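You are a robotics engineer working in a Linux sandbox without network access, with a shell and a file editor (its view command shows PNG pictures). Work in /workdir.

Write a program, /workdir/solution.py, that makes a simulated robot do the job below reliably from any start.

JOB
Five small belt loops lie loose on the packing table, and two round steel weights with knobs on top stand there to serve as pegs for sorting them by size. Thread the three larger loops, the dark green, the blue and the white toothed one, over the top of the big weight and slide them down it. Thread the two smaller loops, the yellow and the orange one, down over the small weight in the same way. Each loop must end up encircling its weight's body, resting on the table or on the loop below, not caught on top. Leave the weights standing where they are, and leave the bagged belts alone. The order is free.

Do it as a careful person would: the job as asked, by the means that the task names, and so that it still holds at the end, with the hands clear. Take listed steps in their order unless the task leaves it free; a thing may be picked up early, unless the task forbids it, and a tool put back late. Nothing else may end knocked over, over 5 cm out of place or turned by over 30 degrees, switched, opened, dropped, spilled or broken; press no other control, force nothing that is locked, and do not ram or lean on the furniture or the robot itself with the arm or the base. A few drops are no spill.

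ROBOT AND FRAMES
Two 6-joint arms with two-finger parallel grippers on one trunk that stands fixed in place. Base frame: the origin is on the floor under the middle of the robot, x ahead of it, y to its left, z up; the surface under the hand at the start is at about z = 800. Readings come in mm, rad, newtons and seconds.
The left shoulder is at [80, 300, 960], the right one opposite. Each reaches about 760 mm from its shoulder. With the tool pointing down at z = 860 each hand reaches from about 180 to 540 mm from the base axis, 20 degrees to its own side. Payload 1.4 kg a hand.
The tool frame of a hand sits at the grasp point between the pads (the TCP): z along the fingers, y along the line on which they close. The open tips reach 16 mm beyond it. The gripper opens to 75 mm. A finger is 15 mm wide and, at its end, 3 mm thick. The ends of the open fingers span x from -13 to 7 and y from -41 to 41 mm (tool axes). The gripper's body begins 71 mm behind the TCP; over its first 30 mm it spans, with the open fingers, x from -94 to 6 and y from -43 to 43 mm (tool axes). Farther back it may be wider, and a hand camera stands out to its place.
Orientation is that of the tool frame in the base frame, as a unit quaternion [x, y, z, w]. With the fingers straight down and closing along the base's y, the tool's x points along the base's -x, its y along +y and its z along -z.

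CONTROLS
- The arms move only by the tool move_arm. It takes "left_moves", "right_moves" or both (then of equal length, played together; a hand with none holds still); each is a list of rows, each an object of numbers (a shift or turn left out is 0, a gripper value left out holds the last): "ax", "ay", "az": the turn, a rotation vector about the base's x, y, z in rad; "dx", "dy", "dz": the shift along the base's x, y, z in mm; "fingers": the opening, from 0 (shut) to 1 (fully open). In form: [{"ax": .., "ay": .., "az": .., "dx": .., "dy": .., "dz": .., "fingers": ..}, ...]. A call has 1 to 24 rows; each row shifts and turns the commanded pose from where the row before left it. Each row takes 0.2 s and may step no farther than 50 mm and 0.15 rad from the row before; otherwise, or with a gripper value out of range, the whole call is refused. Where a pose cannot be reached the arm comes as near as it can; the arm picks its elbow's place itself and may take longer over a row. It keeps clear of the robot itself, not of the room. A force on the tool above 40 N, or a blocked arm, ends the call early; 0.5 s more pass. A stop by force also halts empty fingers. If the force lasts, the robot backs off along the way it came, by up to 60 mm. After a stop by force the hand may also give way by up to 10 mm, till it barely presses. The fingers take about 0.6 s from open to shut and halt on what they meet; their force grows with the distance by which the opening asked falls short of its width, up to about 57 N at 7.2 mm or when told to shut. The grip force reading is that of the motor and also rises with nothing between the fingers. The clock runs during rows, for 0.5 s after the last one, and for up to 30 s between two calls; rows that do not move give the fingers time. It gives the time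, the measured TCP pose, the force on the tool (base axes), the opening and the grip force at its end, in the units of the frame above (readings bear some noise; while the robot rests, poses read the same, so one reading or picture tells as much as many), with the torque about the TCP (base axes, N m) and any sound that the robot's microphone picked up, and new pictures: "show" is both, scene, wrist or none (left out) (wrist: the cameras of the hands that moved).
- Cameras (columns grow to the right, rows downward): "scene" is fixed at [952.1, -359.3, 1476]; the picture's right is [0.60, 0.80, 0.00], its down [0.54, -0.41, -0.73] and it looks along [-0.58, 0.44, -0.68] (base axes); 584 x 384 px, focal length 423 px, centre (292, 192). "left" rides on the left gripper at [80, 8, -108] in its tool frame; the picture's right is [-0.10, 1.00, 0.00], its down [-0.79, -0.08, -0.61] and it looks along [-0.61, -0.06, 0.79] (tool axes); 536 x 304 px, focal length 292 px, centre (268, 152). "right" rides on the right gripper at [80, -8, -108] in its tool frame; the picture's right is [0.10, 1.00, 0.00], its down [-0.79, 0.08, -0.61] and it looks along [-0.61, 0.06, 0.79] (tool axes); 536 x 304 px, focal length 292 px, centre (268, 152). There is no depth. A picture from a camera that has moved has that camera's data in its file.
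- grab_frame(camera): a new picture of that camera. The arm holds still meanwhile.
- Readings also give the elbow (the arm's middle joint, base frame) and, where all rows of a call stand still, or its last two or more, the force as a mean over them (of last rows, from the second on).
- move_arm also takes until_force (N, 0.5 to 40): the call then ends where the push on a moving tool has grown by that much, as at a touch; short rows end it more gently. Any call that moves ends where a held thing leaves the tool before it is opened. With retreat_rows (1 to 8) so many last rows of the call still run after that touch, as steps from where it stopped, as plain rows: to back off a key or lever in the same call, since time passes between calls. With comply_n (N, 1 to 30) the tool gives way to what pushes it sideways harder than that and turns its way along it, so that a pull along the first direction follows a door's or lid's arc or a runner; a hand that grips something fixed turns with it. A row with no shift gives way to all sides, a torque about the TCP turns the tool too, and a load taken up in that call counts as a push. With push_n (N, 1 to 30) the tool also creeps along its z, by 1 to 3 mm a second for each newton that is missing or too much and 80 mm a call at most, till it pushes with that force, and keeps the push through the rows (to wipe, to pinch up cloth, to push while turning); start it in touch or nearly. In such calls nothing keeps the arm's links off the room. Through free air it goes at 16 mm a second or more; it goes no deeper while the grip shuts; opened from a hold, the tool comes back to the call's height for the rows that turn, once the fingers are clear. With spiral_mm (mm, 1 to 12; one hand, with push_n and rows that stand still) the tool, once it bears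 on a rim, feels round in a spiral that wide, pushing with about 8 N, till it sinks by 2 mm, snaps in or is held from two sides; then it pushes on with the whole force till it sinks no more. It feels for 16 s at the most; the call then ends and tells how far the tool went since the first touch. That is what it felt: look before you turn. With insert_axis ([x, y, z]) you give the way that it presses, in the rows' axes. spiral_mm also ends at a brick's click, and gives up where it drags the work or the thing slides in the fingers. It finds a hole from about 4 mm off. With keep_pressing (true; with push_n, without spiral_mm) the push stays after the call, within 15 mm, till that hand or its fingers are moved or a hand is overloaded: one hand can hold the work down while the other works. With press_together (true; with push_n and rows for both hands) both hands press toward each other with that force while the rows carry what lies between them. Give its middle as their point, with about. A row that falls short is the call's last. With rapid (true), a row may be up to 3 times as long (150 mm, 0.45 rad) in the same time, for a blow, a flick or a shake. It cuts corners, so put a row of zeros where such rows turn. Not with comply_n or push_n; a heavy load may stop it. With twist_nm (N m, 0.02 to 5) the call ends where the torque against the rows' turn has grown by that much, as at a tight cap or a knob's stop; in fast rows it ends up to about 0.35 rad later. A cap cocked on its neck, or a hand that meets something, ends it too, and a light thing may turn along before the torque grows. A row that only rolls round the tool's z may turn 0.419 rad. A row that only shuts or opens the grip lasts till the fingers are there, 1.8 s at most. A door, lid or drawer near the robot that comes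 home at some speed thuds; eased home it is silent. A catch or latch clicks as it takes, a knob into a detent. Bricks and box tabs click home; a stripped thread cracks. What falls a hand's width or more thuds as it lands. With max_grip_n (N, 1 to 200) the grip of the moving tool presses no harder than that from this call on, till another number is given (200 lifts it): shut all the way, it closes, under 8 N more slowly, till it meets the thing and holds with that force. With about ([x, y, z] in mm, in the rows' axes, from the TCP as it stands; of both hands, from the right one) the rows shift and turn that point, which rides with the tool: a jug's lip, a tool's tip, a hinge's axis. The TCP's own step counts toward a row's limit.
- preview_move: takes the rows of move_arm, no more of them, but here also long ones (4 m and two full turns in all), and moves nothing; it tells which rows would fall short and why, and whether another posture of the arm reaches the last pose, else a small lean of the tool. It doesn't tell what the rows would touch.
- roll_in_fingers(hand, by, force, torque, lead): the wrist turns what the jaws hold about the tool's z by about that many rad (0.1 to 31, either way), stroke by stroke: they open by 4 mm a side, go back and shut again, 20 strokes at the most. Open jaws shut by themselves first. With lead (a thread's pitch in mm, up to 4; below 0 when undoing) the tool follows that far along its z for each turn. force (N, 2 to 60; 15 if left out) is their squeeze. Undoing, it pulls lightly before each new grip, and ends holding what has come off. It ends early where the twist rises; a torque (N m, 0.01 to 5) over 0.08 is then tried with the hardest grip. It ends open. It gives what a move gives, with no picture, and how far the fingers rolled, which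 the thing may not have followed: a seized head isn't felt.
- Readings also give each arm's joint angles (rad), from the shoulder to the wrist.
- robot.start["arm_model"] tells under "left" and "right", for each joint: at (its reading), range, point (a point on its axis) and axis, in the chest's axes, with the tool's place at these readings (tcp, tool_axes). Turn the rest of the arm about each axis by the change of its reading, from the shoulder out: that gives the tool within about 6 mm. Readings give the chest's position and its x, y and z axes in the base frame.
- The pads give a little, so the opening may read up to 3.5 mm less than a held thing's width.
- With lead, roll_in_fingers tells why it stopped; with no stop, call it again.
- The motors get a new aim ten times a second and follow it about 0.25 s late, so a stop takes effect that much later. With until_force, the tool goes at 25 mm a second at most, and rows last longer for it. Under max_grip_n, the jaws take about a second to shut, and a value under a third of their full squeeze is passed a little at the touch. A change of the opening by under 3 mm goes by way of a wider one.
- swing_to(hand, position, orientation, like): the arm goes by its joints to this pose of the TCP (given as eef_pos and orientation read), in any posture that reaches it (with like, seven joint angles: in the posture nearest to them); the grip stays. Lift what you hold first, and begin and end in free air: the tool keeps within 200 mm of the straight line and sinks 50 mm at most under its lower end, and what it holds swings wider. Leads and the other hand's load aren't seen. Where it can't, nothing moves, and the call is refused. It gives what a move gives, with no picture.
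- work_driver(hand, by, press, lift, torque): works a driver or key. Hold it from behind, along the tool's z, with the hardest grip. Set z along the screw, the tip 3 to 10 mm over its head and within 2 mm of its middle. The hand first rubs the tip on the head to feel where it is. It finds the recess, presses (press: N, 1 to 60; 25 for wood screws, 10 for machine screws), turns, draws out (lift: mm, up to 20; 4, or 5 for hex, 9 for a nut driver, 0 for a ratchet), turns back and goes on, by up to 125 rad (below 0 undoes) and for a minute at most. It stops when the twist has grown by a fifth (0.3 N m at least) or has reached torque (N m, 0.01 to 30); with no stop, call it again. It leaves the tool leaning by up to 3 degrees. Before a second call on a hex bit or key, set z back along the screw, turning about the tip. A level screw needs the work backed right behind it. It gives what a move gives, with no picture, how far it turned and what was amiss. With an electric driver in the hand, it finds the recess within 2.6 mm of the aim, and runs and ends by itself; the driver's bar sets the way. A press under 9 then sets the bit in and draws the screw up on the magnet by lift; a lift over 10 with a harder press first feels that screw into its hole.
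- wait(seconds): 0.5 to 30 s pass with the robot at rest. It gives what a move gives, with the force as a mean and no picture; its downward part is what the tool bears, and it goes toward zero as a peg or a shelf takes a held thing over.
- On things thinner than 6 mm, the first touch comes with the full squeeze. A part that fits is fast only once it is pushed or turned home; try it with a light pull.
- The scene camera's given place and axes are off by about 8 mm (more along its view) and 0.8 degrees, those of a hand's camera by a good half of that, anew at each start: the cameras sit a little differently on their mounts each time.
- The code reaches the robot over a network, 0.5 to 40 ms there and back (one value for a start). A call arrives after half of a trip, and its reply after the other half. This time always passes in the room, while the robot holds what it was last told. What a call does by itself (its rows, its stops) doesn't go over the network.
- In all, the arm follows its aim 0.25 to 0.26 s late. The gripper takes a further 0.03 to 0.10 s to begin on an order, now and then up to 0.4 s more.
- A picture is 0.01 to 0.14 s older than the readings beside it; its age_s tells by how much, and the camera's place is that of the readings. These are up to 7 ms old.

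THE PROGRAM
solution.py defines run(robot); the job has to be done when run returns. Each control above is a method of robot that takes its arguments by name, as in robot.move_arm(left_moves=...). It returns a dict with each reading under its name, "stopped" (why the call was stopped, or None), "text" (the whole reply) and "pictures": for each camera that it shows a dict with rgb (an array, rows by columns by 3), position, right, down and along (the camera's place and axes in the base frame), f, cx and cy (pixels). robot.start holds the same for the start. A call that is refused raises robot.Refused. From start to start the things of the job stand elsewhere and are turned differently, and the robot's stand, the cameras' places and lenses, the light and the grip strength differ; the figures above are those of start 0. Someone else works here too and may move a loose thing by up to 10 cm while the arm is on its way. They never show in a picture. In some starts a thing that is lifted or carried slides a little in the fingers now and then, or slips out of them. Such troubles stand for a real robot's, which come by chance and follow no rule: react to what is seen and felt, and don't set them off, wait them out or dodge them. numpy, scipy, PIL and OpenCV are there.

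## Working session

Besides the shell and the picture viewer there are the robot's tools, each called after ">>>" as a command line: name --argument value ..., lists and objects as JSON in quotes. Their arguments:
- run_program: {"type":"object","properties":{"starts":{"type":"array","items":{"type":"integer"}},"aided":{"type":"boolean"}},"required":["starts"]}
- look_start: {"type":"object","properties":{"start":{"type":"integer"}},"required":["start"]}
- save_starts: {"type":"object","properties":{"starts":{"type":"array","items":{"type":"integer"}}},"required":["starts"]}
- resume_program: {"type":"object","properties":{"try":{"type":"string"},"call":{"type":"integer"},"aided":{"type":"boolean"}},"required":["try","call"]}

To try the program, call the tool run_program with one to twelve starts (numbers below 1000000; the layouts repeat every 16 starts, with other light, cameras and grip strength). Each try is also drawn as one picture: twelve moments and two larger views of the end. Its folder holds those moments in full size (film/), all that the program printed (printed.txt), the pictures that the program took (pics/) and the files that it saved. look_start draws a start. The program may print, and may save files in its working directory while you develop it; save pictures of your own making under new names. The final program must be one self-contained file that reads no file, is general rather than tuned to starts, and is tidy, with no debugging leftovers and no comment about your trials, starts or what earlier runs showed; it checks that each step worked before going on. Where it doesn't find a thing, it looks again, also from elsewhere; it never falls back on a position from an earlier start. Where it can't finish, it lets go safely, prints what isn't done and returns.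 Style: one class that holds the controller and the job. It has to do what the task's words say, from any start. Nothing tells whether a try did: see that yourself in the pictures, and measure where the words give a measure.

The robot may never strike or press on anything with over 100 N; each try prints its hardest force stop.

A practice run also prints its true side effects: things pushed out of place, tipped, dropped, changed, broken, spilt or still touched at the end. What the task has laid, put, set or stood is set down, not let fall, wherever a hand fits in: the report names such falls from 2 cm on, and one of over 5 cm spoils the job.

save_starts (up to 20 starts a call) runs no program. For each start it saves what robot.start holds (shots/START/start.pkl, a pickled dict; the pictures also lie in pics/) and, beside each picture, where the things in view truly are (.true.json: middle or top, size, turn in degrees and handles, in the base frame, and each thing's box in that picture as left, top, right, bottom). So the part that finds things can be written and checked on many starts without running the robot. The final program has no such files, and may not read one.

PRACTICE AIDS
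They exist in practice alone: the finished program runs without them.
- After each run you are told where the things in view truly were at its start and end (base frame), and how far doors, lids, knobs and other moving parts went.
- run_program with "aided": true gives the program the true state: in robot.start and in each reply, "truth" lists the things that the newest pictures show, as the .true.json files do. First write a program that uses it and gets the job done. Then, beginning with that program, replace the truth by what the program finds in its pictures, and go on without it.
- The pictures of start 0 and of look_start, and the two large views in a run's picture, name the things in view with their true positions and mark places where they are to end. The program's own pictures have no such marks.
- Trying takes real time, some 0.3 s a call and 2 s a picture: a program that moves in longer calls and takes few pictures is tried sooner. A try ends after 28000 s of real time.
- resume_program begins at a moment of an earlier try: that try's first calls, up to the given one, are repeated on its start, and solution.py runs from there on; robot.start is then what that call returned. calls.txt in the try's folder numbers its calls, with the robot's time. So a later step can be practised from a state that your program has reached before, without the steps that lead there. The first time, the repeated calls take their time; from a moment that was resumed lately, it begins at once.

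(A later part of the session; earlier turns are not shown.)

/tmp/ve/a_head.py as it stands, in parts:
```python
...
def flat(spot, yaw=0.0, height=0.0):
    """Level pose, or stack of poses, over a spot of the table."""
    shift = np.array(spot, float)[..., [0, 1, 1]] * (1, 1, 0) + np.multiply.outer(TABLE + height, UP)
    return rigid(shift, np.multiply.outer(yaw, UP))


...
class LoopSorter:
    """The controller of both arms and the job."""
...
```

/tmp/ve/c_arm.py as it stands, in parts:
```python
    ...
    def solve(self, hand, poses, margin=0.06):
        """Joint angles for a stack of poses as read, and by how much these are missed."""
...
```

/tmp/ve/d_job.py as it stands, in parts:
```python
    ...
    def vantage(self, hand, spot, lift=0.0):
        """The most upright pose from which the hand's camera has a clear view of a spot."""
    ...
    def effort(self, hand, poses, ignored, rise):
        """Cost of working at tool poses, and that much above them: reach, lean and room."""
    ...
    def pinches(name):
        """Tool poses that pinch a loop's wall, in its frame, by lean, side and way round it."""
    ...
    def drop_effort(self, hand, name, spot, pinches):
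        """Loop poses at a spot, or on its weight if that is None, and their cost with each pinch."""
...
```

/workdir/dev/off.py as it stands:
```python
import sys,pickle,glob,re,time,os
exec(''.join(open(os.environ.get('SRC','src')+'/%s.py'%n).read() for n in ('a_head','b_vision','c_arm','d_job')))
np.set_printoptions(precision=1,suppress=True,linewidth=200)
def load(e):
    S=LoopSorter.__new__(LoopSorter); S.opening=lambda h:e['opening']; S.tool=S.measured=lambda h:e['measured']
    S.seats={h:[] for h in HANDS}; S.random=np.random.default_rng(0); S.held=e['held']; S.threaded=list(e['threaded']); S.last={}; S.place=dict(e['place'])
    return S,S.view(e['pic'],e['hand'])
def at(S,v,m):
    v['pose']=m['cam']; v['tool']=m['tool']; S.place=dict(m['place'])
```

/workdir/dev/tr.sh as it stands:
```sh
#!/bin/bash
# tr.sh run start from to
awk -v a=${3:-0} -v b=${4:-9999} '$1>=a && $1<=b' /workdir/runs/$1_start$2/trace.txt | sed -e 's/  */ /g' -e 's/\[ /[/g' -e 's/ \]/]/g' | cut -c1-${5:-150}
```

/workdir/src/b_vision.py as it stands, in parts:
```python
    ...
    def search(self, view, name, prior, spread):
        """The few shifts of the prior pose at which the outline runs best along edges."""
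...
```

```bash
cd /workdir && dev/tr.sh 024 26 79 93 170 | grep -v "move"; echo ...; dev/tr.sh 024 26 150 200 170 | grep -v "match" | head -70
```

```text
 83 127.4 grip 7.1 -> 6.3
 86 132.8 TRUTH white [558.0, -227.0, 894.0] -> [448.0, -224.0, 808.0] tilt 0
 86 132.8 discover v23 None big [583.5 -81.8 800.] [581.0, -89.0, 833.0]
 86 132.8 CHOOSE white None right lean 35 nu 60 excess -4
 88 136.8 match v24 white 0.65 [0.9 1.6 11.1] [-0.2 -0.9 0.] n 152 sp 21.4
 88 136.8 fix [-0.8 6.3 -4.1] [1.6 -4.3 0.]
 88 136.8 CHOOSE white None right lean 35 nu 60 excess -4
 92 143.3 TRUTH white [448.0, -224.0, 808.0] -> [450.0, -305.0, 808.0] tilt 0
 92 143.3 match v25 white 0.05 [0.7 -1.2 0.2] [-0.2 0.2 0.] n 124 sp 7.6
 92 143.3 SETBACK the white loop is not under the hand
 92 143.3 CHOOSE orange None left lean 24 nu 80 excess 15
...
150 241.6 move r [631.6 -142.3 842.9] lean 44 hd 51 miss [-0.6 1.7 0.3] rot 0.4 F [-6.8, -1.9, 0.5] op 30.2 
151 243.8 move r [631.6 -142.3 806.4] lean 44 hd 51 miss [-1.2 -0.1 -10.] rot 0.6 F [1.1, -0.9, 5.3] op 30.2 T
152 244.8 move r [631.6 -142.3 820.9] lean 44 hd 51 miss [-0.2 0.5 0.5] rot 0.3 F [-1.0, -0.7, -0.8] op 30.2 T
153 245.9 grip 0.0 -> 1.3
154 248.3 move r [633.2 -142.7 907.] lean 44 hd 51 miss [0.3 0.9 17.2] rot 1.3 F [9.7, 0.9, 0.0] op 1.3 
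155 249.5 move r [632.9 -143.6 907.7] lean 43 hd 50 miss [-0.8 -0.3 8.6] rot 0.4 F [13.1, 1.1, 0.5] op 1.3 
156 251.5 move r [531.2 -200.2 907.] lean 44 hd 23 miss [1.3 1.3 4.9] rot 0.7 F [-0.8, 0.1, -2.7] op 1.3 
157 252.3 discover v44 right big [738.5 3.8 800.] [581.0, -89.0, 833.0]
158 256.9 move r [637.9 -140. 942.4] lean 44 hd 24 miss [0.9 0.9 -0.1] rot 0.6 F [7.9, 0.6, 2.5] op 1.3 
159 257.6 discover v45 right big False [581.0, -89.0, 833.0]
160 257.6 discover v46 None big [792.9 257.6 800.] [581.0, -89.0, 833.0]
161 272.3 move r [772.9 126.2 904.1] lean 47 hd 37 miss [57.3 34. -3.9] rot 41.2 F [-2.4, -1.6, 1.6] op 1.3 
161 272.3 SETBACK the right hand did not get where it was sent
162 274.5 move r [715.7 92.2 982.] lean 88 hd 33 miss [1.4 1.7 -2.9] rot 2.5 F [2.1, -0.2, -2.3] op 1.3 
163 277.1 move r [772.9 126.2 904.1] lean 47 hd 37 miss [54.8 32.3 -6.4] rot 41.9 F [-1.7, -1.2, 0.6] op 1.3 
163 277.1 SETBACK the right hand did not get where it was sent
164 279.3 move r [718.2 93.9 983.1] lean 89 hd 33 miss [2.8 2. 4.3] rot 2.0 F [3.9, 2.8, -0.8] op 1.3 
165 282.0 move r [772.9 126.2 904.1] lean 47 hd 37 miss [54.8 31.3 -10.7] rot 42.3 F [2.3, 2.3, 1.3] op 1.3 
165 282.0 SETBACK the right hand did not get where it was sent
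167 284.1 move r [718.2 94.9 983.8] lean 89 hd 33 miss [3.2 1.4 9.1] rot 1.7 F [-6.6, -3.7, -1.8] op 1.3 
168 287.3 move r [373.8 104. 903.8] lean 45 hd 21 miss [1.4 3.9 5.1] rot 1.3 F [-0.1, -2.6, -2.4] op 1.3 
169 289.3 move r [373.8 104. 832.8] lean 45 hd 21 miss [-1.7 -2.1 -5.1] rot 0.4 F [0.2, 0.6, 0.8] op 1.3 
170 291.1 move r [373.8 104. 810.8] lean 45 hd 21 miss [-2.5 -3.9 -13.2] rot 1.4 F [-1.0, -1.8, 5.7] op 1.3 T
171 292.2 grip 6.3 -> 6.7
172 294.4 move r [376.1 109.2 903.] lean 47 hd 21 miss [-0.4 0.6 2.3] rot 0.1 F [-0.1, 0.7, -2.7] op 6.7 
173 298.6 move r [300. -380. 950.] lean 0 hd -17 miss [1.4 0.1 0.7] rot 0.3 F [-3.3, 1.5, -1.7] op 6.7 
174 298.6 TRUTH green [734.0, 70.0, 928.0] -> [398.0, 91.0, 806.0] tilt 0
174 298.6 discover v48 None white [577.9 -80.2 800.] [450.0, -305.0, 808.0]
174 298.6 discover v48 None big [590.3 156.1 800.] [581.0, -89.0, 833.0]
174 298.6 CHOOSE green None left lean 24 nu 40 excess 8
175 304.9 move l [383.3 96.3 902.] lean 0 hd -32 miss [1.2 2.3 -1.4] rot 0.3 F [-2.3, 1.8, -0.5] op 74.5 
176 305.6 fix [12.3 -5.5 -0.7] [2.5 1. 0.]
176 305.6 CHOOSE green None left lean 24 nu 40 excess 11
177 309.1 move l [365.8 96.1 903.5] lean 24 hd -78 miss [1.2 0.2 -0.5] rot 0.4 F [2.9, -2.0, -0.1] op 29.6 
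178 310.9 move l [365.8 96.1 844.1] lean 24 hd -78 miss [1.5 -0.5 1.] rot 0.1 F [-0.8, -0.6, 1.6] op 29.6 
179 311.6 fix [7.2 -9.7 -1.1] [2.6 -1. 0.]
180 313.1 move l [365.8 96. 844.1] lean 24 hd -78 miss [1.2 0.6 1.4] rot 0.3 F [-5.0, 0.6, -0.3] op 29.6 
181 315.0 move l [365.8 96. 807.5] lean 24 hd -78 miss [-1.4 0.8 -9.4] rot 0.3 F [-1.9, 1.7, 9.5] op 29.6 T
182 316.0 move l [365.8 96. 821.5] lean 24 hd -78 miss [0.2 -0.4 1.4] rot 0.2 F [-1.4, -0.5, -3.0] op 29.6 T
183 317.1 grip 0.0 -> 1.3
184 319.5 move l [367. 95.8 908.1] lean 24 hd -78 miss [0.5 -1.3 -0.6] rot 0.2 F [-0.6, 0.1, -2.7] op 1.3 
185 322.9 move l [548.6 241.4 908.1] lean 24 hd -15 miss [1.2 0.4 -1.2] rot 0.3 F [-10.2, 0.3, -1.4] op 1.3 
186 323.6 discover v51 left big False [581.0, -89.0, 833.0]
187 323.6 discover v52 None big [590.2 157. 800.] [581.0, -89.0, 833.0]
188 331.4 move l [507. 253.4 943.5] lean 24 hd -15 miss [-1.7 2.7 -2.7] rot 0.5 F [3.2, -1.3, -0.1] op 1.3 
189 332.1 discover v53 left big False [581.0, -89.0, 833.0]
190 332.1 discover v54 None big [590.2 156.7 800.] [581.0, -89.0, 833.0]
191 337.9 move l [548.3 242. 907.4] lean 24 hd -15 miss [1.3 0.6 -0.4] rot 0.3 F [-5.2, 1.7, -1.0] op 1.3 
192 338.7 discover v55 left big False [581.0, -89.0, 833.0]
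193 338.7 discover v56 None big [590.2 156.9 800.] [581.0, -89.0, 833.0]
193 338.7 SETBACK the big weight is not where it was
195 346.1 move l [444.3 238.7 907.1] lean 24 hd 25 miss [-0.2 1.1 -1.] rot 0.5 F [4.6, -0.7, -0.1] op 1.3 
196 348.0 move l [444.3 238.7 836.1] lean 24 hd 25 miss [0.4 0.2 1.] rot 0.4 F [-0.4, 0.4, 1.4] op 1.3 
197 349.6 move l [444.3 238.7 814.1] lean 24 hd 25 miss [0.3 0.6 -6.5] rot 0.2 F [-3.5, -0.1, 7.4] op 1.5 T
198 350.8 grip 6.5 -> 6.7
199 353.1 move l [444.7 238.9 903.6] lean 24 hd 25 miss [-0.8 0.9 -0.7] rot 0.4 F [-0.7, 0.5, -2.3] op 6.7 
200 355.3 move l [300. 380. 950.] lean 0 hd 17 miss [-0.4 1.1 1.5] rot 0.3 F [-2.8, -2.9, -1.5] op 6.7 
```

```bash
cd /workdir && for s in 22 28; do echo == $s; grep -n "SETBACK" runs/024_start$s/trace.txt; done; cat dev/t_re.py; python3 - <<'E'
import json,glob
for s in range(16):
    T=json.load(open(glob.glob('/workdir/shots/%d/pics/*scene*.true.json'%s)[0]))
    T=T['things'] if isinstance(T,dict) and 'things' in T else T
    print(s,[(t['name'][:9],[int(c) for c in t['centre'][:2]]) for t in T if 'weight' in t['name'] or 'mm' in t['name'] or t['name']=='green belt'])
E
```

```text
== 22
70: 40  63.4 SETBACK the fingers did not close on the wall of the white loop
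75: 43  68.6 SETBACK the white loop or its goal is out of reach
77: 44  68.6 SETBACK the white loop or its goal is out of reach
== 28
213:123 196.4 SETBACK the big weight is out of reach with this grip
219:125 199.8 SETBACK the big weight is out of reach with this grip
225:127 203.5 SETBACK the big weight is out of reach with this grip
# re-discover weights / loops in later scene views of runs
import sys,pickle,glob,time
sys.path.insert(0,'.'); from solution import *
class R: pass
r=R(); r.start=pickle.load(open('shots/0/start.pkl','rb'))
for d in sorted(glob.glob('runs/%s_*'%sys.argv[1])):
    V=[e for e in pickle.load(open(d+'/views.pkl','rb')) if not e['hand']]
    for e in V[1:][-int(sys.argv[2]):]:
        out=[]
        for k in WEIGHTS:
            S=LoopSorter(r); S.place={a:b for a,b in e['place'].items() if a!=k}; S.threaded=e['threaded']; S.held=e['held']
            v=S.view(e['pic']); sh=[]; m=S.match
            def mm(*a): q=m(*a); sh.append(round(q[1],2)); return q
            S.match=mm; ok=S.discover(v,k)
            out.append('%s %s %s'%(k,sh,ok and k in e['place'] and (S.place[k]-e['place'][k])[:2,3]))
        print(d[5:],e['n'],len(e['threaded']),*out)
0 [('60 mm fla', [412, 70]), ('check wei', [592, 124]), ('54 mm fla', [496, 207]), ('90 mm tim', [438, -44]), ('check wei', [528, 51]), ('90 mm fla', [429, -193]), ('green bel', [611, -147])]
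1 [('60 mm fla', [421, 39]), ('check wei', [570, 154]), ('54 mm fla', [417, 187]), ('90 mm tim', [481, -84]), ('check wei', [575, 0]), ('90 mm fla', [454, -203]), ('green bel', [699, -123])]
2 [('60 mm fla', [427, 34]), ('check wei', [504, 163]), ('54 mm fla', [396, 230]), ('90 mm tim', [444, -66]), ('check wei', [565, -44]), ('90 mm fla', [414, -203]), ('green bel', [566, -146])]
3 [('60 mm fla', [376, 67]), ('check wei', [487, 179]), ('54 mm fla', [354, 241]), ('90 mm tim', [408, -72]), ('check wei', [544, -75]), ('90 mm fla', [432, -201]), ('green bel', [594, -248])]
4 [('60 mm fla', [391, 122]), ('check wei', [575, 204]), ('54 mm fla', [449, 365]), ('90 mm tim', [422, 14]), ('check wei', [553, 99]), ('90 mm fla', [418, -128]), ('green bel', [624, -116])]
5 [('60 mm fla', [463, 91]), ('check wei', [564, 226]), ('54 mm fla', [498, 348]), ('90 mm tim', [446, -28]), ('check wei', [567, 16]), ('90 mm fla', [470, -159]), ('green bel', [630, -181])]
6 [('60 mm fla', [447, 7]), ('check wei', [631, 130]), ('54 mm fla', [465, 171]), ('90 mm tim', [466, -126]), ('check wei', [609, -88]), ('90 mm fla', [425, -241]), ('green bel', [617, -242])]
7 [('60 mm fla', [383, 90]), ('check wei', [466, 110]), ('54 mm fla', [377, 322]), ('90 mm tim', [412, -68]), ('check wei', [545, -40]), ('90 mm fla', [432, -205]), ('green bel', [658, -166])]
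8 [('60 mm fla', [355, 78]), ('check wei', [449, 201]), ('54 mm fla', [350, 309]), ('90 mm tim', [326, -44]), ('check wei', [466, -48]), ('90 mm fla', [400, -160]), ('green bel', [541, -226])]
9 [('60 mm fla', [581, 111]), ('check wei', [605, 237]), ('54 mm fla', [469, 342]), ('90 mm tim', [499, 4]), ('check wei', [606, -30]), ('90 mm fla', [459, -124]), ('green bel', [698, -137])]
10 [('60 mm fla', [483, 44]), ('check wei', [590, 176]), ('54 mm fla', [417, 225]), ('90 mm tim', [490, -70]), ('check wei', [581, -89]), ('90 mm fla', [501, -193]), ('green bel', [670, -154])]
11 [('60 mm fla', [334, 149]), ('check wei', [470, 253]), ('54 mm fla', [390, 338]), ('90 mm tim', [343, -37]), ('check wei', [467, 68]), ('90 mm fla', [384, -155]), ('green bel', [614, -95])]
12 [('60 mm fla', [406, 80]), ('check wei', [532, 142]), ('54 mm fla', [471, 231]), ('90 mm tim', [379, -34]), ('check wei', [527, 33]), ('90 mm fla', [459, -182]), ('green bel', [602, -149])]
13 [('60 mm fla', [486, 117]), ('check wei', [572, 146]), ('54 mm fla', [391, 205]), ('90 mm tim', [431, -48]), ('check wei', [549, 15]), ('90 mm fla', [450, -160]), ('green bel', [624, -162])]
14 [('60 mm fla', [489, 103]), ('check wei', [580, 147]), ('54 mm fla', [405, 198]), ('90 mm tim', [475, -24]), ('check wei', [597, 7]), ('90 mm fla', [397, -179]), ('green bel', [620, -173])]
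15 [('60 mm fla', [388, 111]), ('check wei', [490, 223]), ('54 mm fla', [415, 240]), ('90 mm tim', [444, 7]), ('check wei', [574, 38]), ('90 mm fla', [439, -139]), ('green bel', [702, -144])]
```

```bash
cd /workdir && dev/tr.sh 024 22 26 56 170 | grep -v "match.*yellow"; echo; dev/tr.sh 024 28 108 135 170 | grep -v "match"
```

```text
 26 41.1 match v8 blue 0.64 [-0.1 -0.2 -0.2] [-0.3 0.7 -0.] n 53 sp 5.0
 26 41.1 match v8 big 0.66 [2.3 -0.5 -0.1] [-0.1 -0.1 -0.] n 56 sp 2.7
 26 41.1 rel seen [-6.3 5.9 -13.3] true [-5. 5. -13.] tilt 0.9 1 fix [11. -6.9 -6.4] [-4.2 -1.5 0.]
 27 43.0 grip 6.3 -> 6.6
 28 45.1 move r [591.3 -56.5 902.8] lean 40 hd 20 miss [0. 0.7 -1.6] rot 0.2 F [0.2, 0.3, -2.2] op 6.6 
 29 46.7 move r [558.8 -112.9 903.5] lean 24 hd 21 miss [-1.2 0.8 -0.4] rot 0.2 F [-11.4, -4.1, -2.3] op 74.8 
 30 47.4 TRUTH blue [604.0, -83.0, 820.0] -> [604.0, -83.0, 808.0] tilt 0
 30 47.4 match v9 big 0.84 [2.3 -7.3 -0.4] [-1.1 0.2 -0.] n 217 sp 11.7
 30 47.4 fix [8.4 -1.6 -6.5] [-3.1 -1.7 -0.]
 30 47.4 match v9 blue 0.72 [2.7 0.4 -1.4] [-0.3 0.7 0.] n 82 sp 4.0
 30 47.4 CHOOSE white None right lean 35 nu 60 excess -3
 31 50.1 move r [448.2 -136. 902.] lean 0 hd 23 miss [0.5 1.5 -0.6] rot 0.3 F [2.8, 1.1, -0.1] op 74.8 
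 32 50.9 match v10 white 0.69 [5.2 -1.3 -0.3] [-0.9 -0.7 0.] n 152 sp 12.8
 32 50.9 fix [4.6 -2. -6.] [-2.2 -0.9 0.]
 32 50.9 CHOOSE white None right lean 35 nu 60 excess -2
 33 54.0 move r [445.1 -97.2 903.1] lean 35 hd 30 miss [-1. -0.9 -3.9] rot 0.3 F [5.0, 1.3, 0.1] op 30.6 
 34 55.8 move r [445.1 -97.2 847.1] lean 35 hd 30 miss [0.3 -0.1 -0.4] rot 0.1 F [0.0, 0.0, 2.3] op 30.6 
 35 56.5 match v11 white 0.62 [-5. 3.6 -2.2] [1.1 1.2 -0.] n 124 sp 7.6
 35 56.5 fix [8.6 -4.6 -4.8] [-3.2 -2.1 -0.]
 36 57.9 move r [445.1 -97.2 847.1] lean 35 hd 30 miss [1.8 1.7 1.6] rot 0.7 F [-0.4, 0.9, 0.3] op 30.6 
 37 60.0 move r [445.1 -97.2 807.1] lean 35 hd 30 miss [0.8 0.2 -4.1] rot 0.3 F [-0.3, -1.5, 6.4] op 30.4 T
 38 61.1 move r [445.1 -97.2 819.2] lean 35 hd 30 miss [-0.7 -0.1 -0.9] rot 0.2 F [-0.4, -0.9, -3.6] op 30.6 T
 39 62.2 grip 0.0 -> 0.0
 40 63.4 grip 30.0 -> 29.9
 40 63.4 SETBACK the fingers did not close on the wall of the white loop
 41 65.5 move r [446.4 -96.8 903.1] lean 35 hd 30 miss [-1.2 -0.8 -2.5] rot 0.4 F [0.6, -0.3, -2.6] op 29.9 
 42 68.6 move r [300. -380. 950.] lean 0 hd -17 miss [-0.1 -1.4 1.6] rot 0.2 F [-1.5, 1.9, 0.3] op 29.9 
 43 68.6 TRUTH white [466.0, -126.0, 808.0] -> [465.0, -215.0, 808.0] tilt 0
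 43 68.6 discover v12 None white [612.5 -85. 800.] [465.0, -215.0, 808.0]
 43 68.6 SETBACK the white loop or its goal is out of reach
 44 68.6 discover v13 None white [612.5 -85. 800.] [465.0, -215.0, 808.0]
 44 68.6 SETBACK the white loop or its goal is out of reach
 45 68.6 discover v14 None white [468.3 -217.7 800.] [465.0, -215.0, 808.0]
 45 68.6 discover v14 None big [615.7 -89.2 800.] [609.0, -88.0, 833.0]
 45 68.6 CHOOSE white None right lean 35 nu 70 excess -3
 46 74.7 move r [445.8 -222.3 902.] lean 0 hd 11 miss [-0.2 -1.2 -1.] rot 0.2 F [0.0, -0.1, 0.3] op 74.6 
 47 75.5 match v15 white 0.69 [7.7 -2.4 0.7] [-1.7 -1.6 0.] n 149 sp 21.7
 47 75.5 fix [3.7 -5.3 -4.7] [-1.5 -0.5 0.]
 47 75.5 CHOOSE white None right lean 35 nu 70 excess -2
 48 78.4 move r [449.6 -184.1 903.1] lean 35 hd 20 miss [0.1 -0.7 -2.3] rot 0.3 F [4.0, 0.3, 0.6] op 29.7 
 49 80.1 move r [449.6 -184.1 847.1] lean 35 hd 20 miss [0. -0.9 0.] rot 0.2 F [0.2, -0.4, 2.0] op 29.7 
 50 80.8 match v16 white 0.56 [-4.7 3.4 -1.9] [1.8 0.9 -0.] n 123 sp 7.6
 50 80.8 fix [7.7 -7.2 -4.] [-3.3 -1.5 -0.]
 51 82.2 move r [449.6 -184.1 847.1] lean 35 hd 20 miss [1.4 -0.6 1.7] rot 0.4 F [2.7, 1.7, -0.8] op 29.7 
 52 84.3 move r [449.6 -184.1 807.1] lean 35 hd 20 miss [0.9 -0.3 -4.4] rot 0.1 F [-1.8, -0.1, 5.8] op 29.7 T
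 53 85.5 move r [449.6 -184.1 819.6] lean 35 hd 20 miss [1.2 0.3 0.2] rot 0.2 F [-0.3, 1.7, -2.7] op 29.7 T
 54 86.6 grip 0.0 -> 2.2
 55 88.9 move r [449.4 -185.1 911.2] lean 35 hd 20 miss [0.5 0.3 -0.1] rot 0.2 F [0.3, -0.7, -2.1] op 2.2 
 56 90.7 move r [570.7 -194.3 911.1] lean 35 hd 21 miss [0.4 0.4 0.2] rot 0.4 F [-6.3, -0.8, -0.6] op 2.2 

108 171.1 move l [535. 167.8 903.5] lean 16 hd -10 miss [0.5 -0.3 5.] rot 0.3 F [1.8, -0.1, -0.9] op 7.0 
109 172.5 move l [506. 152.1 902.6] lean 6 hd -18 miss [0.7 0.2 -1.] rot 0.2 F [0.3, -0.6, 1.0] op 74.6 
110 173.2 TRUTH yellow [534.0, 143.0, 818.0] -> [534.0, 144.0, 814.0] tilt 0
110 173.2 fix [2.9 2.8 -1.6] [-0. -0.2 -0.]
110 173.2 CHOOSE green None right lean 30 nu 30 excess 33
111 177.2 move l [300. 380. 950.] lean 0 hd 17 miss [-0.3 -1.5 -1.4] rot 0.4 F [3.0, 0.5, 0.6] op 74.6 
112 180.4 move r [559. -157.5 903.4] lean 18 hd 16 miss [-0.3 -2.1 -0.3] rot 0.5 F [-3.8, -1.5, -1.4] op 75.0 
113 181.2 fix [11.1 -0.6 -6.8] [0.6 2.9 0.]
113 181.2 CHOOSE green None right lean 30 nu 30 excess 11
114 183.6 move r [591.8 -110.8 903.4] lean 30 hd 41 miss [1.6 2.3 1.3] rot 0.6 F [-2.0, -0.2, 0.7] op 30.4 
115 185.4 move r [591.8 -110.8 844.] lean 30 hd 41 miss [-0.9 1. -0.3] rot 0.3 F [-0.4, -0.2, 2.0] op 30.4 
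116 186.1 fix [7.1 3. -9.4] [0.5 3.3 0.]
117 187.4 move r [591.6 -110.9 844.] lean 30 hd 41 miss [-2.4 -0.5 -3.3] rot 0.8 F [-2.0, 0.4, -2.2] op 30.4 
118 189.6 move r [591.6 -110.9 807.4] lean 30 hd 41 miss [-0.9 -1.3 -5.3] rot 0.6 F [3.3, 1.0, 5.8] op 30.4 T
119 190.6 move r [591.6 -110.9 817.3] lean 30 hd 41 miss [1.3 0.9 0.2] rot 0.4 F [-2.8, 0.0, -1.8] op 30.4 T
120 191.7 grip 0.0 -> 1.6
121 194.1 move r [591.8 -112.4 908.] lean 30 hd 42 miss [-0.5 -0.8 -0.4] rot 0.3 F [-4.8, -0.6, -1.8] op 1.6 
122 195.7 move r [512.4 -69.1 908.] lean 30 hd 36 miss [1.5 1.5 0.1] rot 0.5 F [5.6, 2.4, -0.6] op 1.6 
123 196.4 rel seen [-3. -143.2 61.6] true [-12. -143. 63.] tilt 5.8 5 fix [7.9 -0.6 -11.7] [0.7 2.9 0.]
123 196.4 SETBACK the big weight is out of reach with this grip
124 199.0 move r [516.4 -58.8 903.5] lean 24 hd 36 miss [0.3 1.5 1.] rot 0.2 F [-6.2, -3.9, -2.9] op 1.6 
125 199.8 rel seen [0.4 -131. 60.9] true [-9. -131. 63.] tilt 1.6 2 fix [7.9 -1.1 -11.3] [0.6 2.8 0.]
125 199.8 SETBACK the big weight is out of reach with this grip
126 202.8 move r [516.4 -58.8 903.5] lean 24 hd 36 miss [0.5 1. 1.6] rot 0.4 F [-6.2, -3.8, -1.2] op 1.6 
127 203.5 rel seen [-0.1 -130.2 60.] true [-9. -130. 62.] tilt 1.6 2 fix [7.7 -1.5 -11.4] [0.4 2.7 0.]
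127 203.5 SETBACK the big weight is out of reach with this grip
129 206.8 move r [514.1 -71.5 904.4] lean 24 hd 56 miss [-0.9 -0.7 -1.] rot 0.3 F [-0.7, 0.9, 0.5] op 1.6 
130 209.0 move r [514.1 -71.5 831.] lean 24 hd 56 miss [-0.7 -0.5 0.4] rot 0.4 F [0.5, 1.2, 2.5] op 1.6 
131 210.6 move r [514.1 -71.5 809.] lean 24 hd 56 miss [-0.3 -1.4 -4.9] rot 0.2 F [1.7, 0.9, 4.0] op 1.6 T
132 211.5 grip 6.6 -> 7.0
133 213.8 move r [514.6 -70.2 904.3] lean 25 hd 56 miss [0.1 0.3 -0.8] rot 0.2 F [-0.2, -0.1, -1.6] op 7.0 
134 217.8 move r [300. -380. 950.] lean 0 hd -17 miss [0.6 -1.3 -2.4] rot 0.4 F [0.8, -0.2, -1.9] op 7.0 
135 217.8 TRUTH green [518.0, -97.0, 895.0] -> [525.0, -101.0, 806.0] tilt 0
135 217.8 discover v39 None big [533.2 32.2 800.] [527.0, 33.0, 833.0]
135 217.8 CHOOSE green None right lean 30 nu 30 excess 8
```

```bash
cd /workdir && cat > /tmp/r.py <<'E'
exec(open('dev/off.py').read())
class R: pass
r=R(); r.start=pickle.load(open('shots/0/start.pkl','rb'))
S=LoopSorter(r); print(r.start['arm_model']['right']['point'][0], r.start['chest position'])
for ang in (0,.4):
  for dist in range(600,780,20):
    spot=np.array([80+dist*np.cos(ang),-300+dist*np.sin(ang)])
    S.place={'green':flat(spot,ang),'big':flat(spot)}
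    out=[]
    for n in ('green','blue'):
        S.place={n:flat(spot,ang)}; out.append(S.effort('right',S.place[n]@S.pinches(n),[n],20).min())
    S.place={'big':flat(spot)}; out.append(S.drop_effort('right','blue',None,S.pinches('blue')[:,:,0])[1].min())
    v=S.vantage('right',spot); out.append(S.solve('right',v[None])[1][0])
    print(ang,dist,np.array(out))
E
python3 /tmp/r.py
```

```text
[60.0, -300.0, -40.9] [-0.0, -0.1, 960.0]
0 600 [40.3 41.9 44.2  0. ]
0 620 [44.5 47.1 50.7  0. ]
0 640 [51.4 55.3 63.9  0. ]
0 660 [  64.7  100.3 1000.     0. ]
0 680 [1000. 1000. 1000.    0.]
0 700 [1000. 1000. 1000.    0.]
0 720 [1000. 1000. 1000.    0.]
0 740 [1000.  1000.  1000.     2.7]
0 760 [1000.  1000.  1000.     9.4]
0.4 600 [40.2 41.  44.1  0. ]
0.4 620 [44.2 46.7 49.7  0. ]
0.4 640 [50.2 54.3 62.4  0. ]
0.4 660 [  63.2   86.8 1000.     0. ]
0.4 680 [1000. 1000. 1000.    0.]
0.4 700 [1000. 1000. 1000.    0.]
0.4 720 [1000. 1000. 1000.    0.]
0.4 740 [1000.  1000.  1000.     2.2]
0.4 760 [1000.  1000.  1000.     8.9]
```

```bash
cd /workdir && python3 - <<'E'
import re,glob,numpy as np
for d in sorted(glob.glob('runs/02[2-4]_start*/trace.txt')):
    for l in open(d):
        m=re.search(r'TRUTH (\w+) \[(.*?)\] -> \[(.*?)\]',l)
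        if m:
            a,b=(np.array(eval(m[i])) for i in (2,3))
            if abs(a[2]-b[2])<2 and (a[2]<812 or m[1] in('big','small')) and np.linalg.norm(a-b)>25: print(d[5:-10],l.split()[:2],m[1],a[:2],b[:2],round(np.linalg.norm(a-b)), 'reach %.0f->%.0f'%tuple(np.hypot(p[0]-80,abs(p[1])-300) for p in (a,b)))
E
```

```text
022_start0 ['13', '23.7'] blue [ 429. -193.] [ 522. -158.] 99 reach 365->464
023_start3 ['60', '91.4'] orange [354. 241.] [411. 298.] 81 reach 280->331
024_start19 ['10', '16.9'] blue [ 432. -201.] [ 370. -184.] 64 reach 366->312
024_start22 ['43', '68.6'] white [ 466. -126.] [ 465. -215.] 89 reach 423->394
024_start26 ['92', '143.3'] white [ 448. -224.] [ 450. -305.] 81 reach 376->370
024_start30 ['63', '103.1'] orange [405. 198.] [378. 138.] 66 reach 341->339
024_start31 ['61', '96.2'] orange [415. 240.] [470. 322.] 99 reach 340->391
```

```bash
cd /workdir && ls -tr dev/*.py | tr '\n' ' '; echo; ls runs | tr '\n' ' '; for f in dev/e{3,4,5,6,7,8,9,10,11,12,13}.py dev/x1.py; do echo "=== $f"; cut -c1-200 $f | head -32; done
```

```text
dev/kin.py dev/e1.py dev/sheet.py dev/vis0.py dev/e2.py dev/e3.py dev/base.py dev/e4.py dev/e5.py dev/e6.py dev/e7.py dev/e8.py dev/e9.py dev/e10.py dev/e11.py dev/e12.py dev/fr.py dev/e13.py dev/crop.py dev/cal1.py dev/cal3.py dev/per.py dev/cal2.py dev/cal4.py dev/t_scene.py dev/t_crop.py dev/ovl.py dev/t_one.py dev/t_hand.py dev/t_ik.py dev/t_fr.py dev/x1.py dev/t_fr2.py dev/t_plan.py dev/att.py dev/hex.py dev/hex2.py dev/ed.py dev/debug.py dev/t_re.py dev/t_tip.py dev/off.py dev/vw.py dev/t_held.py 
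002_start0 003_start0 004_start0 005_start0 006_start0 007_start0 008_start8 009_start8 010_start8 011_start8 012_start8 013_start8 014_start8 015_start0 016_start8 017_start3 018_start21 018_start34 018_start47 018_start8 019_start0 020_start0 020_start5 021_start0 021_start5 022_start0 023_start1 023_start10 023_start2 023_start3 023_start4 023_start9 024_start16 024_start19 024_start20 024_start22 024_start23 024_start24 024_start26 024_start27 024_start28 024_start29 024_start30 024_start31 === dev/e3.py
def run(robot):
    s=H(robot); h='right'
    s.go(h,[400,-300,950],tool(0,0))
    t=tr(robot.start,'green')
    for k in range(4):
        c=np.array(t['centre'])*[1,1,0]; y=rad(t['yaw'])
        R=tool(y,minpitch(s,h,c+[20,-10,880],y))
        s.go(h,c+[0,0,850],R,still=6,f=0.2)
        t=find(s,h,'green')
        if np.hypot(*(np.array(t['centre'])-c)[:2])<2: break
    fw=np.array([np.cos(y),np.sin(y),0])
    p=c+[0,0,810]-10*fw
    s.go(h,p+[0,0,30],R,still=1)
    s.go(h,p,R,show='wrist',step=8,still=2,tag='down')
    for f in (0.6,0.7,0.75,0.8,0.9,1.0,0.72):
        r=s.go(h,p,R,f=f,show='wrist',still=4,tag='spread'); tr(r,'green')
    r=s.go(h,p+[-10,0,60],R,show='both',step=10,still=2);t=tr(r,'green')
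    R2=rv([0,0,-y])@R
    r=s.go(h,[470,-320,880],R2,show='wrist');t=tr(r,'green')
    r=s.go(h,[470,-320,812],R2,show='wrist',step=10);t=tr(r,'green')
    r=s.go(h,[470,-320,812],R2,f=0.2,still=4)
    r=s.go(h,[450,-320,880],R2,show='both');t=tr(r,'green')
    c=np.array(t['centre'])*[1,1,0]
    for a in (0,45,90):
        R=tool(rad(t['yaw']+a),0)
        s.go(h,c+[0,0,860],R,f=0.2,still=2)
        servo(s,h,c+[0,0,840],R)
        s.go(h,s.cmd[h][0]-[0,0,26],R,step=8,still=2)
        for f in (0.72,1.0):
            r=s.go(h,s.cmd[h][0],R,f=f,show='wrist',still=4,tag='spread'); tr(r,'green')
        s.go(h,s.cmd[h][0],R,f=0.2,still=4)
        r=s.go(h,c+[0,0,860],R,show='wrist'); t2=tr(r,'green'); c=np.array(t2['centre'])*[1,1,0]
=== dev/e4.py
def run(robot):
    s=H(robot); h='right'
    s.go(h,[400,-300,950],tool(0,0))
    t=tr(robot.start,'green'); W=np.array(big(robot.start)[0]['centre'])*[1,1,0]
    yw=s.radial(h,W)
    R=tool(yw,rad(15))
    s.go(h,W+[0,0,910],R,still=3)
    s.go(h,W+[0,0,835],R,still=3,step=10)
    s.go(h,W+[0,0,835],R,f=0,still=6,max_grip_n=10,show='wrist',tag='gauge')
    s.go(h,W+[0,0,835],R,f=1,still=4,max_grip_n=200)
    s.go(h,W+[0,0,910],R,still=1)
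    for k in range(4):
        c=np.array(t['centre'])*[1,1,0]; y=rad((t['yaw']+90)%180-90)
        R=tool(y,rad(20))
        g=c+R[:,1]*-23.3-R[:,2]*[1,1,0]*12
        s.go(h,g+[0,0,860],R,still=6,f=0.35)
        t=find(s,h,'green')
        if np.hypot(*(np.array(t['centre'])-c)[:2])<2: break
    servo(s,h,g+[0,0,840],R)
    s.go(h,s.cmd[h][0]-[0,0,21],R,step=8,still=2)
    s.go(h,s.cmd[h][0],R,f=0,still=5); brief(s,h)
    s.go(h,g+[0,0,910],R)
    R=tool(yw,rad(20))
    p=W+R[:,1]*-23.3-R[:,2]*[1,1,0]*12+[0,0,895]
    s.go(h,p,R,still=2)
    for k in range(3):
        t=brief(s,h); e=(W-t['centre'])*[1,1,0]
        s.go(h,s.cmd[h][0]+e,R,still=2)
    for k in range(7):
        s.go(h,s.cmd[h][0]-[0,0,10],R,still=3,step=4); t=brief(s,h)
    s.shot('scene')
    s.save()
=== dev/e5.py
def run(robot):
    s=H(robot); h='right'
    W=np.array([466,-48,0.]); R=s.cmd[h][1]; Y=R[:,1]*[1,1,0]
    s.go(h,s.cmd[h][0]-Y*4,R,still=2); brief(s,h)
    for k in range(4):
        s.go(h,s.cmd[h][0]-[0,0,8],R,still=3,step=4); t=brief(s,h)
    print('pull')
    for k in range(5):
        s.go(h,s.cmd[h][0]-Y*8,R,still=3,step=4); t=brief(s,h)
    s.go(h,s.cmd[h][0]+Y*30,R,still=3,step=4); t=brief(s,h)
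    print('press')
    for k in range(4):
        s.go(h,s.cmd[h][0]-[0,0,15],R,still=3,step=4); t=brief(s,h)
    s.save()
=== dev/e6.py
def run(robot):
    s=H(robot); h='right'
    R=s.cmd[h][1]; Y=R[:,1]*[1,1,0]
    s.go(h,s.cmd[h][0],R,f=0.15,still=4); brief(s,h)
    s.go(h,s.cmd[h][0]+[0,0,50],R,still=2,step=8); t=brief(s,h)
    c=np.array(t['centre'])*[1,1,0]
    y=rad((t['yaw']+90)%180-90); R=tool(y,rad(20))
    s.go(h,c+[0,0,880]-70*np.array([np.cos(y),np.sin(y),0]),tool(y,rad(40)),f=1,still=3); t=brief(s,h)
    g=c-R[:,2]*[1,1,0]*14
    s.go(h,g+[0,0,905],R,f=0.58,still=3)
    servo(s,h,g+[0,0,895],R); brief(s,h)
    for k in range(6):
        s.go(h,s.cmd[h][0]-[0,0,18],R,still=3,step=5); t=brief(s,h)
    s.go(h,g+[0,0,910],R,still=1); brief(s,h)
    s.save()
=== dev/e7.py
def run(robot):
    s=H(robot); h='right'
    s.go(h,[400,-300,950],tool(0,0))
    t=tr(robot.start,'green'); W=np.array(big(robot.start)[0]['centre'])*[1,1,0]
    yw=s.radial(h,W)
    def over(t,dy,off,f,pitch=15):
        for k in range(4):
            c=np.array(t['centre'])*[1,1,0]; y=rad((t['yaw']+dy+90)%180-90)
            R=tool(y,rad(pitch)); fw=np.array([np.cos(y),np.sin(y),0])
            g=c-R[:,2]*[1,1,0]*12+fw*off
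            s.go(h,g+[0,0,860],R,still=6,f=f)
            t=find(s,h,'green')
            if np.hypot(*(np.array(t['centre'])-c)[:2])<2: break
        servo(s,h,g+[0,0,840],R)
        s.go(h,s.cmd[h][0]-[0,0,21],R,step=8,still=2)
        return g,R
    print('long axis squeeze')
    g,R=over(t,90,22,1,20); brief(s,h)
    for f in (0.9,0.8,0.7,0.5):
        s.go(h,s.cmd[h][0],R,f=f,still=4); brief(s,h)
    s.go(h,s.cmd[h][0],R,f=1,still=4); 
    s.go(h,g+[0,0,860],R); t=find(s,h,'green')
    print('outside grip')
    g,R=over(t,0,0,1,20)
    s.go(h,s.cmd[h][0],R,f=0.61,still=5); brief(s,h)
    s.go(h,g+[0,0,910],R)
    R=tool(yw,rad(20))
    p=W-R[:,2]*[1,1,0]*12+[0,0,895]
    s.go(h,p,R,still=2)
    for k in range(2):
        t=brief(s,h); e=(W-t['centre'])*[1,1,0]
        s.go(h,s.cmd[h][0]+e,R,still=2)
=== dev/e8.py
def run(robot):
    s=H(robot); h='right'
    s.go(h,[400,-300,950],tool(0,0))
    t=tr(robot.start,'green'); W=np.array(big(robot.start)[0]['centre'])*[1,1,0]
    yw=s.radial(h,W)
    for k in range(4):
        c=np.array(t['centre'])*[1,1,0]; y=rad((t['yaw']+90+90)%180-90)
        P=minpitch(s,h,c+[0,0,880]+40*np.array([np.sin(y),-np.cos(y),0]),y,20); R=tool(y,P)
        g=c-R[:,2]*[1,1,0]*12-R[:,1]*40
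        s.go(h,g+[0,0,860],R,still=6,f=0.3)
        t=find(s,h,'green')
        if np.hypot(*(np.array(t['centre'])-c)[:2])<2: break
    servo(s,h,g+[0,0,840],R)
    s.go(h,s.cmd[h][0]-[0,0,21],R,step=8,still=2)
    s.go(h,s.cmd[h][0],R,f=0,still=5); brief(s,h)
    s.go(h,g+[-25,0,910],R)
    R=tool(yw,P)
    p=W-R[:,2]*[1,1,0]*12-R[:,1]*40+[0,0,895]
    s.go(h,p,R,still=2)
    for k in range(3):
        t=brief(s,h); e=(W-t['centre'])*[1,1,0]
        if np.linalg.norm(e)>30: return
        s.go(h,s.cmd[h][0]+e,R,still=2)
    for k in range(4):
        s.go(h,s.cmd[h][0]-[0,0,11],R,still=3,step=4); t=brief(s,h)
    s.go(h,s.cmd[h][0]+[0,0,8],R,f=0.14,still=4); brief(s,h)
    s.go(h,s.cmd[h][0]+[0,0,50],R,still=2,step=8); t=brief(s,h)
    s.save()
=== dev/e9.py
def run(robot):
    s=H(robot); h='right'
    W=np.array([466,-48,0.]); t=brief(s,h)
    y=rad(31); R=tool(y,rad(20)); fw=np.array([np.cos(y),np.sin(y),0])
    g=W-fw*32
    s.go(h,g+[0,0,900],R,f=1,still=3)
    servo(s,h,g+[0,0,880],R)
    s.go(h,s.cmd[h][0]-[0,0,22],R,still=2,step=6); brief(s,h)
    for k in range(3):
        s.go(h,s.cmd[h][0]+fw*9,R,still=2,step=4); brief(s,h)
    for f in (0.93,0.86,0.8):
        s.go(h,s.cmd[h][0],R,f=f,still=4); brief(s,h)
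    s.go(h,s.cmd[h][0],R,f=1,still=4)
    s.go(h,s.cmd[h][0]+[0,0,50]-fw*10,R,still=2,step=8); t=brief(s,h)
    c=np.array(t['centre'])*[1,1,0]
    y=rad((t['yaw']+90)%180-90); R=tool(y,rad(15))
    g=c-R[:,2]*[1,1,0]*14
    s.go(h,g+[0,0,905],R,f=0.58,still=3)
    servo(s,h,g+[0,0,890],R); brief(s,h)
    print('press')
    for k in range(4):
        s.go(h,s.cmd[h][0]-[0,0,27],R,still=3,step=5); t=brief(s,h)
    s.go(h,s.cmd[h][0]+[0,0,130],R,still=1); brief(s,h)
    s.save()
=== dev/e10.py
def run(robot):
    s=H(robot); h='left'
    t=tr(robot.start,'60 mm')
    for k in range(4):
        c=np.array(t['centre'])*[1,1,0]; y=rad(t['yaw']-90+180*(t['yaw']<0))
        y=(y+np.pi/2)%np.pi-np.pi/2
        if y>0.5: y-=np.pi
        R=tool(y,0)
        s.go(h,c+[0,0,860],R,still=3)
        t=find(s,h,'60 mm')
        if np.hypot(*(np.array(t['centre'])-c)[:2])<2: break
    servo(s,h,c+[0,0,845],R,show='wrist')
    p=s.cmd[h][0]-[0,0,34]
    s.go(h,p,R,show='both',step=8,still=2,tag='down')
    for f in (0.7,0.55,0.4,0.25,1):
        r=s.go(h,p,R,f=f,show='both',still=4,tag='squeeze'); tr(r,'60 mm')
    s.save()
=== dev/e11.py
def run(robot):
    s=H(robot); h='right'
    t=brief(s,h)
    c=np.array(t['centre'])*[1,1,0]
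    y=rad(31-30); R=tool(y,rad(14))
    g=c-R[:,2]*[1,1,0]*16+[-3,0,0]
    s.go(h,g+[0,0,915],R,f=0.8,still=3)
    servo(s,h,g+[0,0,885],R); brief(s,h)
    print('press')
    for k in range(5):
        s.go(h,s.cmd[h][0]-[0,0,14 if k<1 else 24],R,still=3,step=5); t=brief(s,h); s.shot('scene')
    s.go(h,s.cmd[h][0]+[0,0,140],R,still=1); brief(s,h)
    s.save()
=== dev/e12.py
def run(robot):
    s=H(robot); rng=np.random.default_rng(0)
    h='right'
    for c,y,pt in (([560,-120,900],20,35),([430,-200,880],-40,20)):
        c=np.array(c,float); R=tool(rad(y),rad(pt))
        s.go(h,c,R,still=1,f=0)
        for k in range(45):
            p=s.cmd[h][0]; sc=rng.choice([2,5,12])
            p=p+rng.normal(size=3)*sc+(c-p)*0.15
            s.go(h,p,R,still=int(rng.choice([0,0,3])),step=15)
        for k in range(4):
            s.rec('wait',robot.wait(seconds=2))
    print(s.last['text'])
    s.save()
=== dev/e13.py
def run(robot):
    s=H(robot); rng=np.random.default_rng(int(robot.start['right_eef_pos'][0]*10))
    for h in ('left','right'):
        sg=1 if h=='left' else -1
        s.go(h,[300,sg*380,950],tool(sg*0.3,0))
    r=s.shot('scene','clear'); T=r['truth']
    for h in ('right','left'):
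        sg=1 if h=='left' else -1
        for t in T:
            n=t['name']; mine=('90' in n or 'green' in n or (n=='check weight' and t['size'][0]>50)) if h=='right' else ('60' in n or '54' in n or (n=='check weight' and t['size'][0]<50))
            if not mine: continue
            c=np.array(t['centre'])*[1,1,0]
            for k in range(3):
                for tries in range(200):
                    y=s.radial(h,c)+rad(rng.uniform(-40,40)); pt=rad(rng.uniform(0,[15,30,40][k])+tries*0.2)
                    z=t['foot_top_z'][1]+rng.uniform(28,50)
                    p=c+[0,0,z]-rng.uniform(0,50)*np.array([np.cos(y),np.sin(y),0])+rng.uniform(-30,30)*np.array([-np.sin(y),np.cos(y),0])
                    R=tool(y,pt); d=np.array([np.cos(s.radial(h,p)),np.sin(s.radial(h,p)),0])
                    ok=all(s.arm[h].ik(np.r_[p[:2],zz]+15*d,R)[1]<0.5 for zz in (z,915))
                    for w in T:
                        if w['name']=='check weight':
                            for q,rr in ((p+R@[0,0,16],60),(p+R@[80,0,-108],45),(p+R@[40,0,-90],45)):
                                if np.hypot(*(q-w['centre'])[:2])<rr+w['size'][0]/2 and q[2]-(12 if rr==60 else 40)<w['foot_top_z'][1]: ok=False
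                    if ok: break
                else: continue
                s.go(h,np.r_[s.cmd[h][0][:2],915],still=0)
                s.go(h,np.r_[p[:2],915],R,f=float(rng.choice([0,0.4,1])),still=0)
                s.go(h,p,R,still=2,show='wrist',tag=n)
        s.go(h,np.r_[s.cmd[h][0][:2],915],still=0)
        s.go(h,[300,sg*380,950],tool(sg*0.3,0))
    s.shot('scene','clear')
    s.save()
=== dev/x1.py
def experiment(d):
    log=[]; rng=np.random.default_rng(1)
    def q(h,p): return d.solve(h,p[None],-.1)[0][0]
    for h,spot,lean in (('right',(520,-40),30),('left',(470,150),10)):
        g=flat(spot,d.bearing(h,np.array(spot)),125)@leaning(np.radians(lean))
        d.pace=1.3; d.travel(h,g)
        for pace in (3,.4,.15):
          d.pace=pace; M=[]
          for i in range(22):
            q0=q(h,d.measured(h)); c0=q(h,d.command[h])
            size=rng.choice([1,2,4,8]); goal=d.tool(h); goal[:3,3]+=rng.standard_normal(3)*size*.7+.1*(g-goal)[:3,3]; goal[:3,:3]=g[:3,:3]
            m=d.move(h,goal,8.); M.append(m)
            log.append((h,q0,c0,None if goal is None else q(h,goal),q(h,d.command[h]),q(h,d.measured(h)),d.reading['time'],pace))
          print(h,pace,np.sqrt(np.mean(np.square(M[5:]),0)).round(2).tolist(),(d.lead[h]*1000).round().tolist())
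    pickle.dump(log,open('log.pkl','wb'))
```

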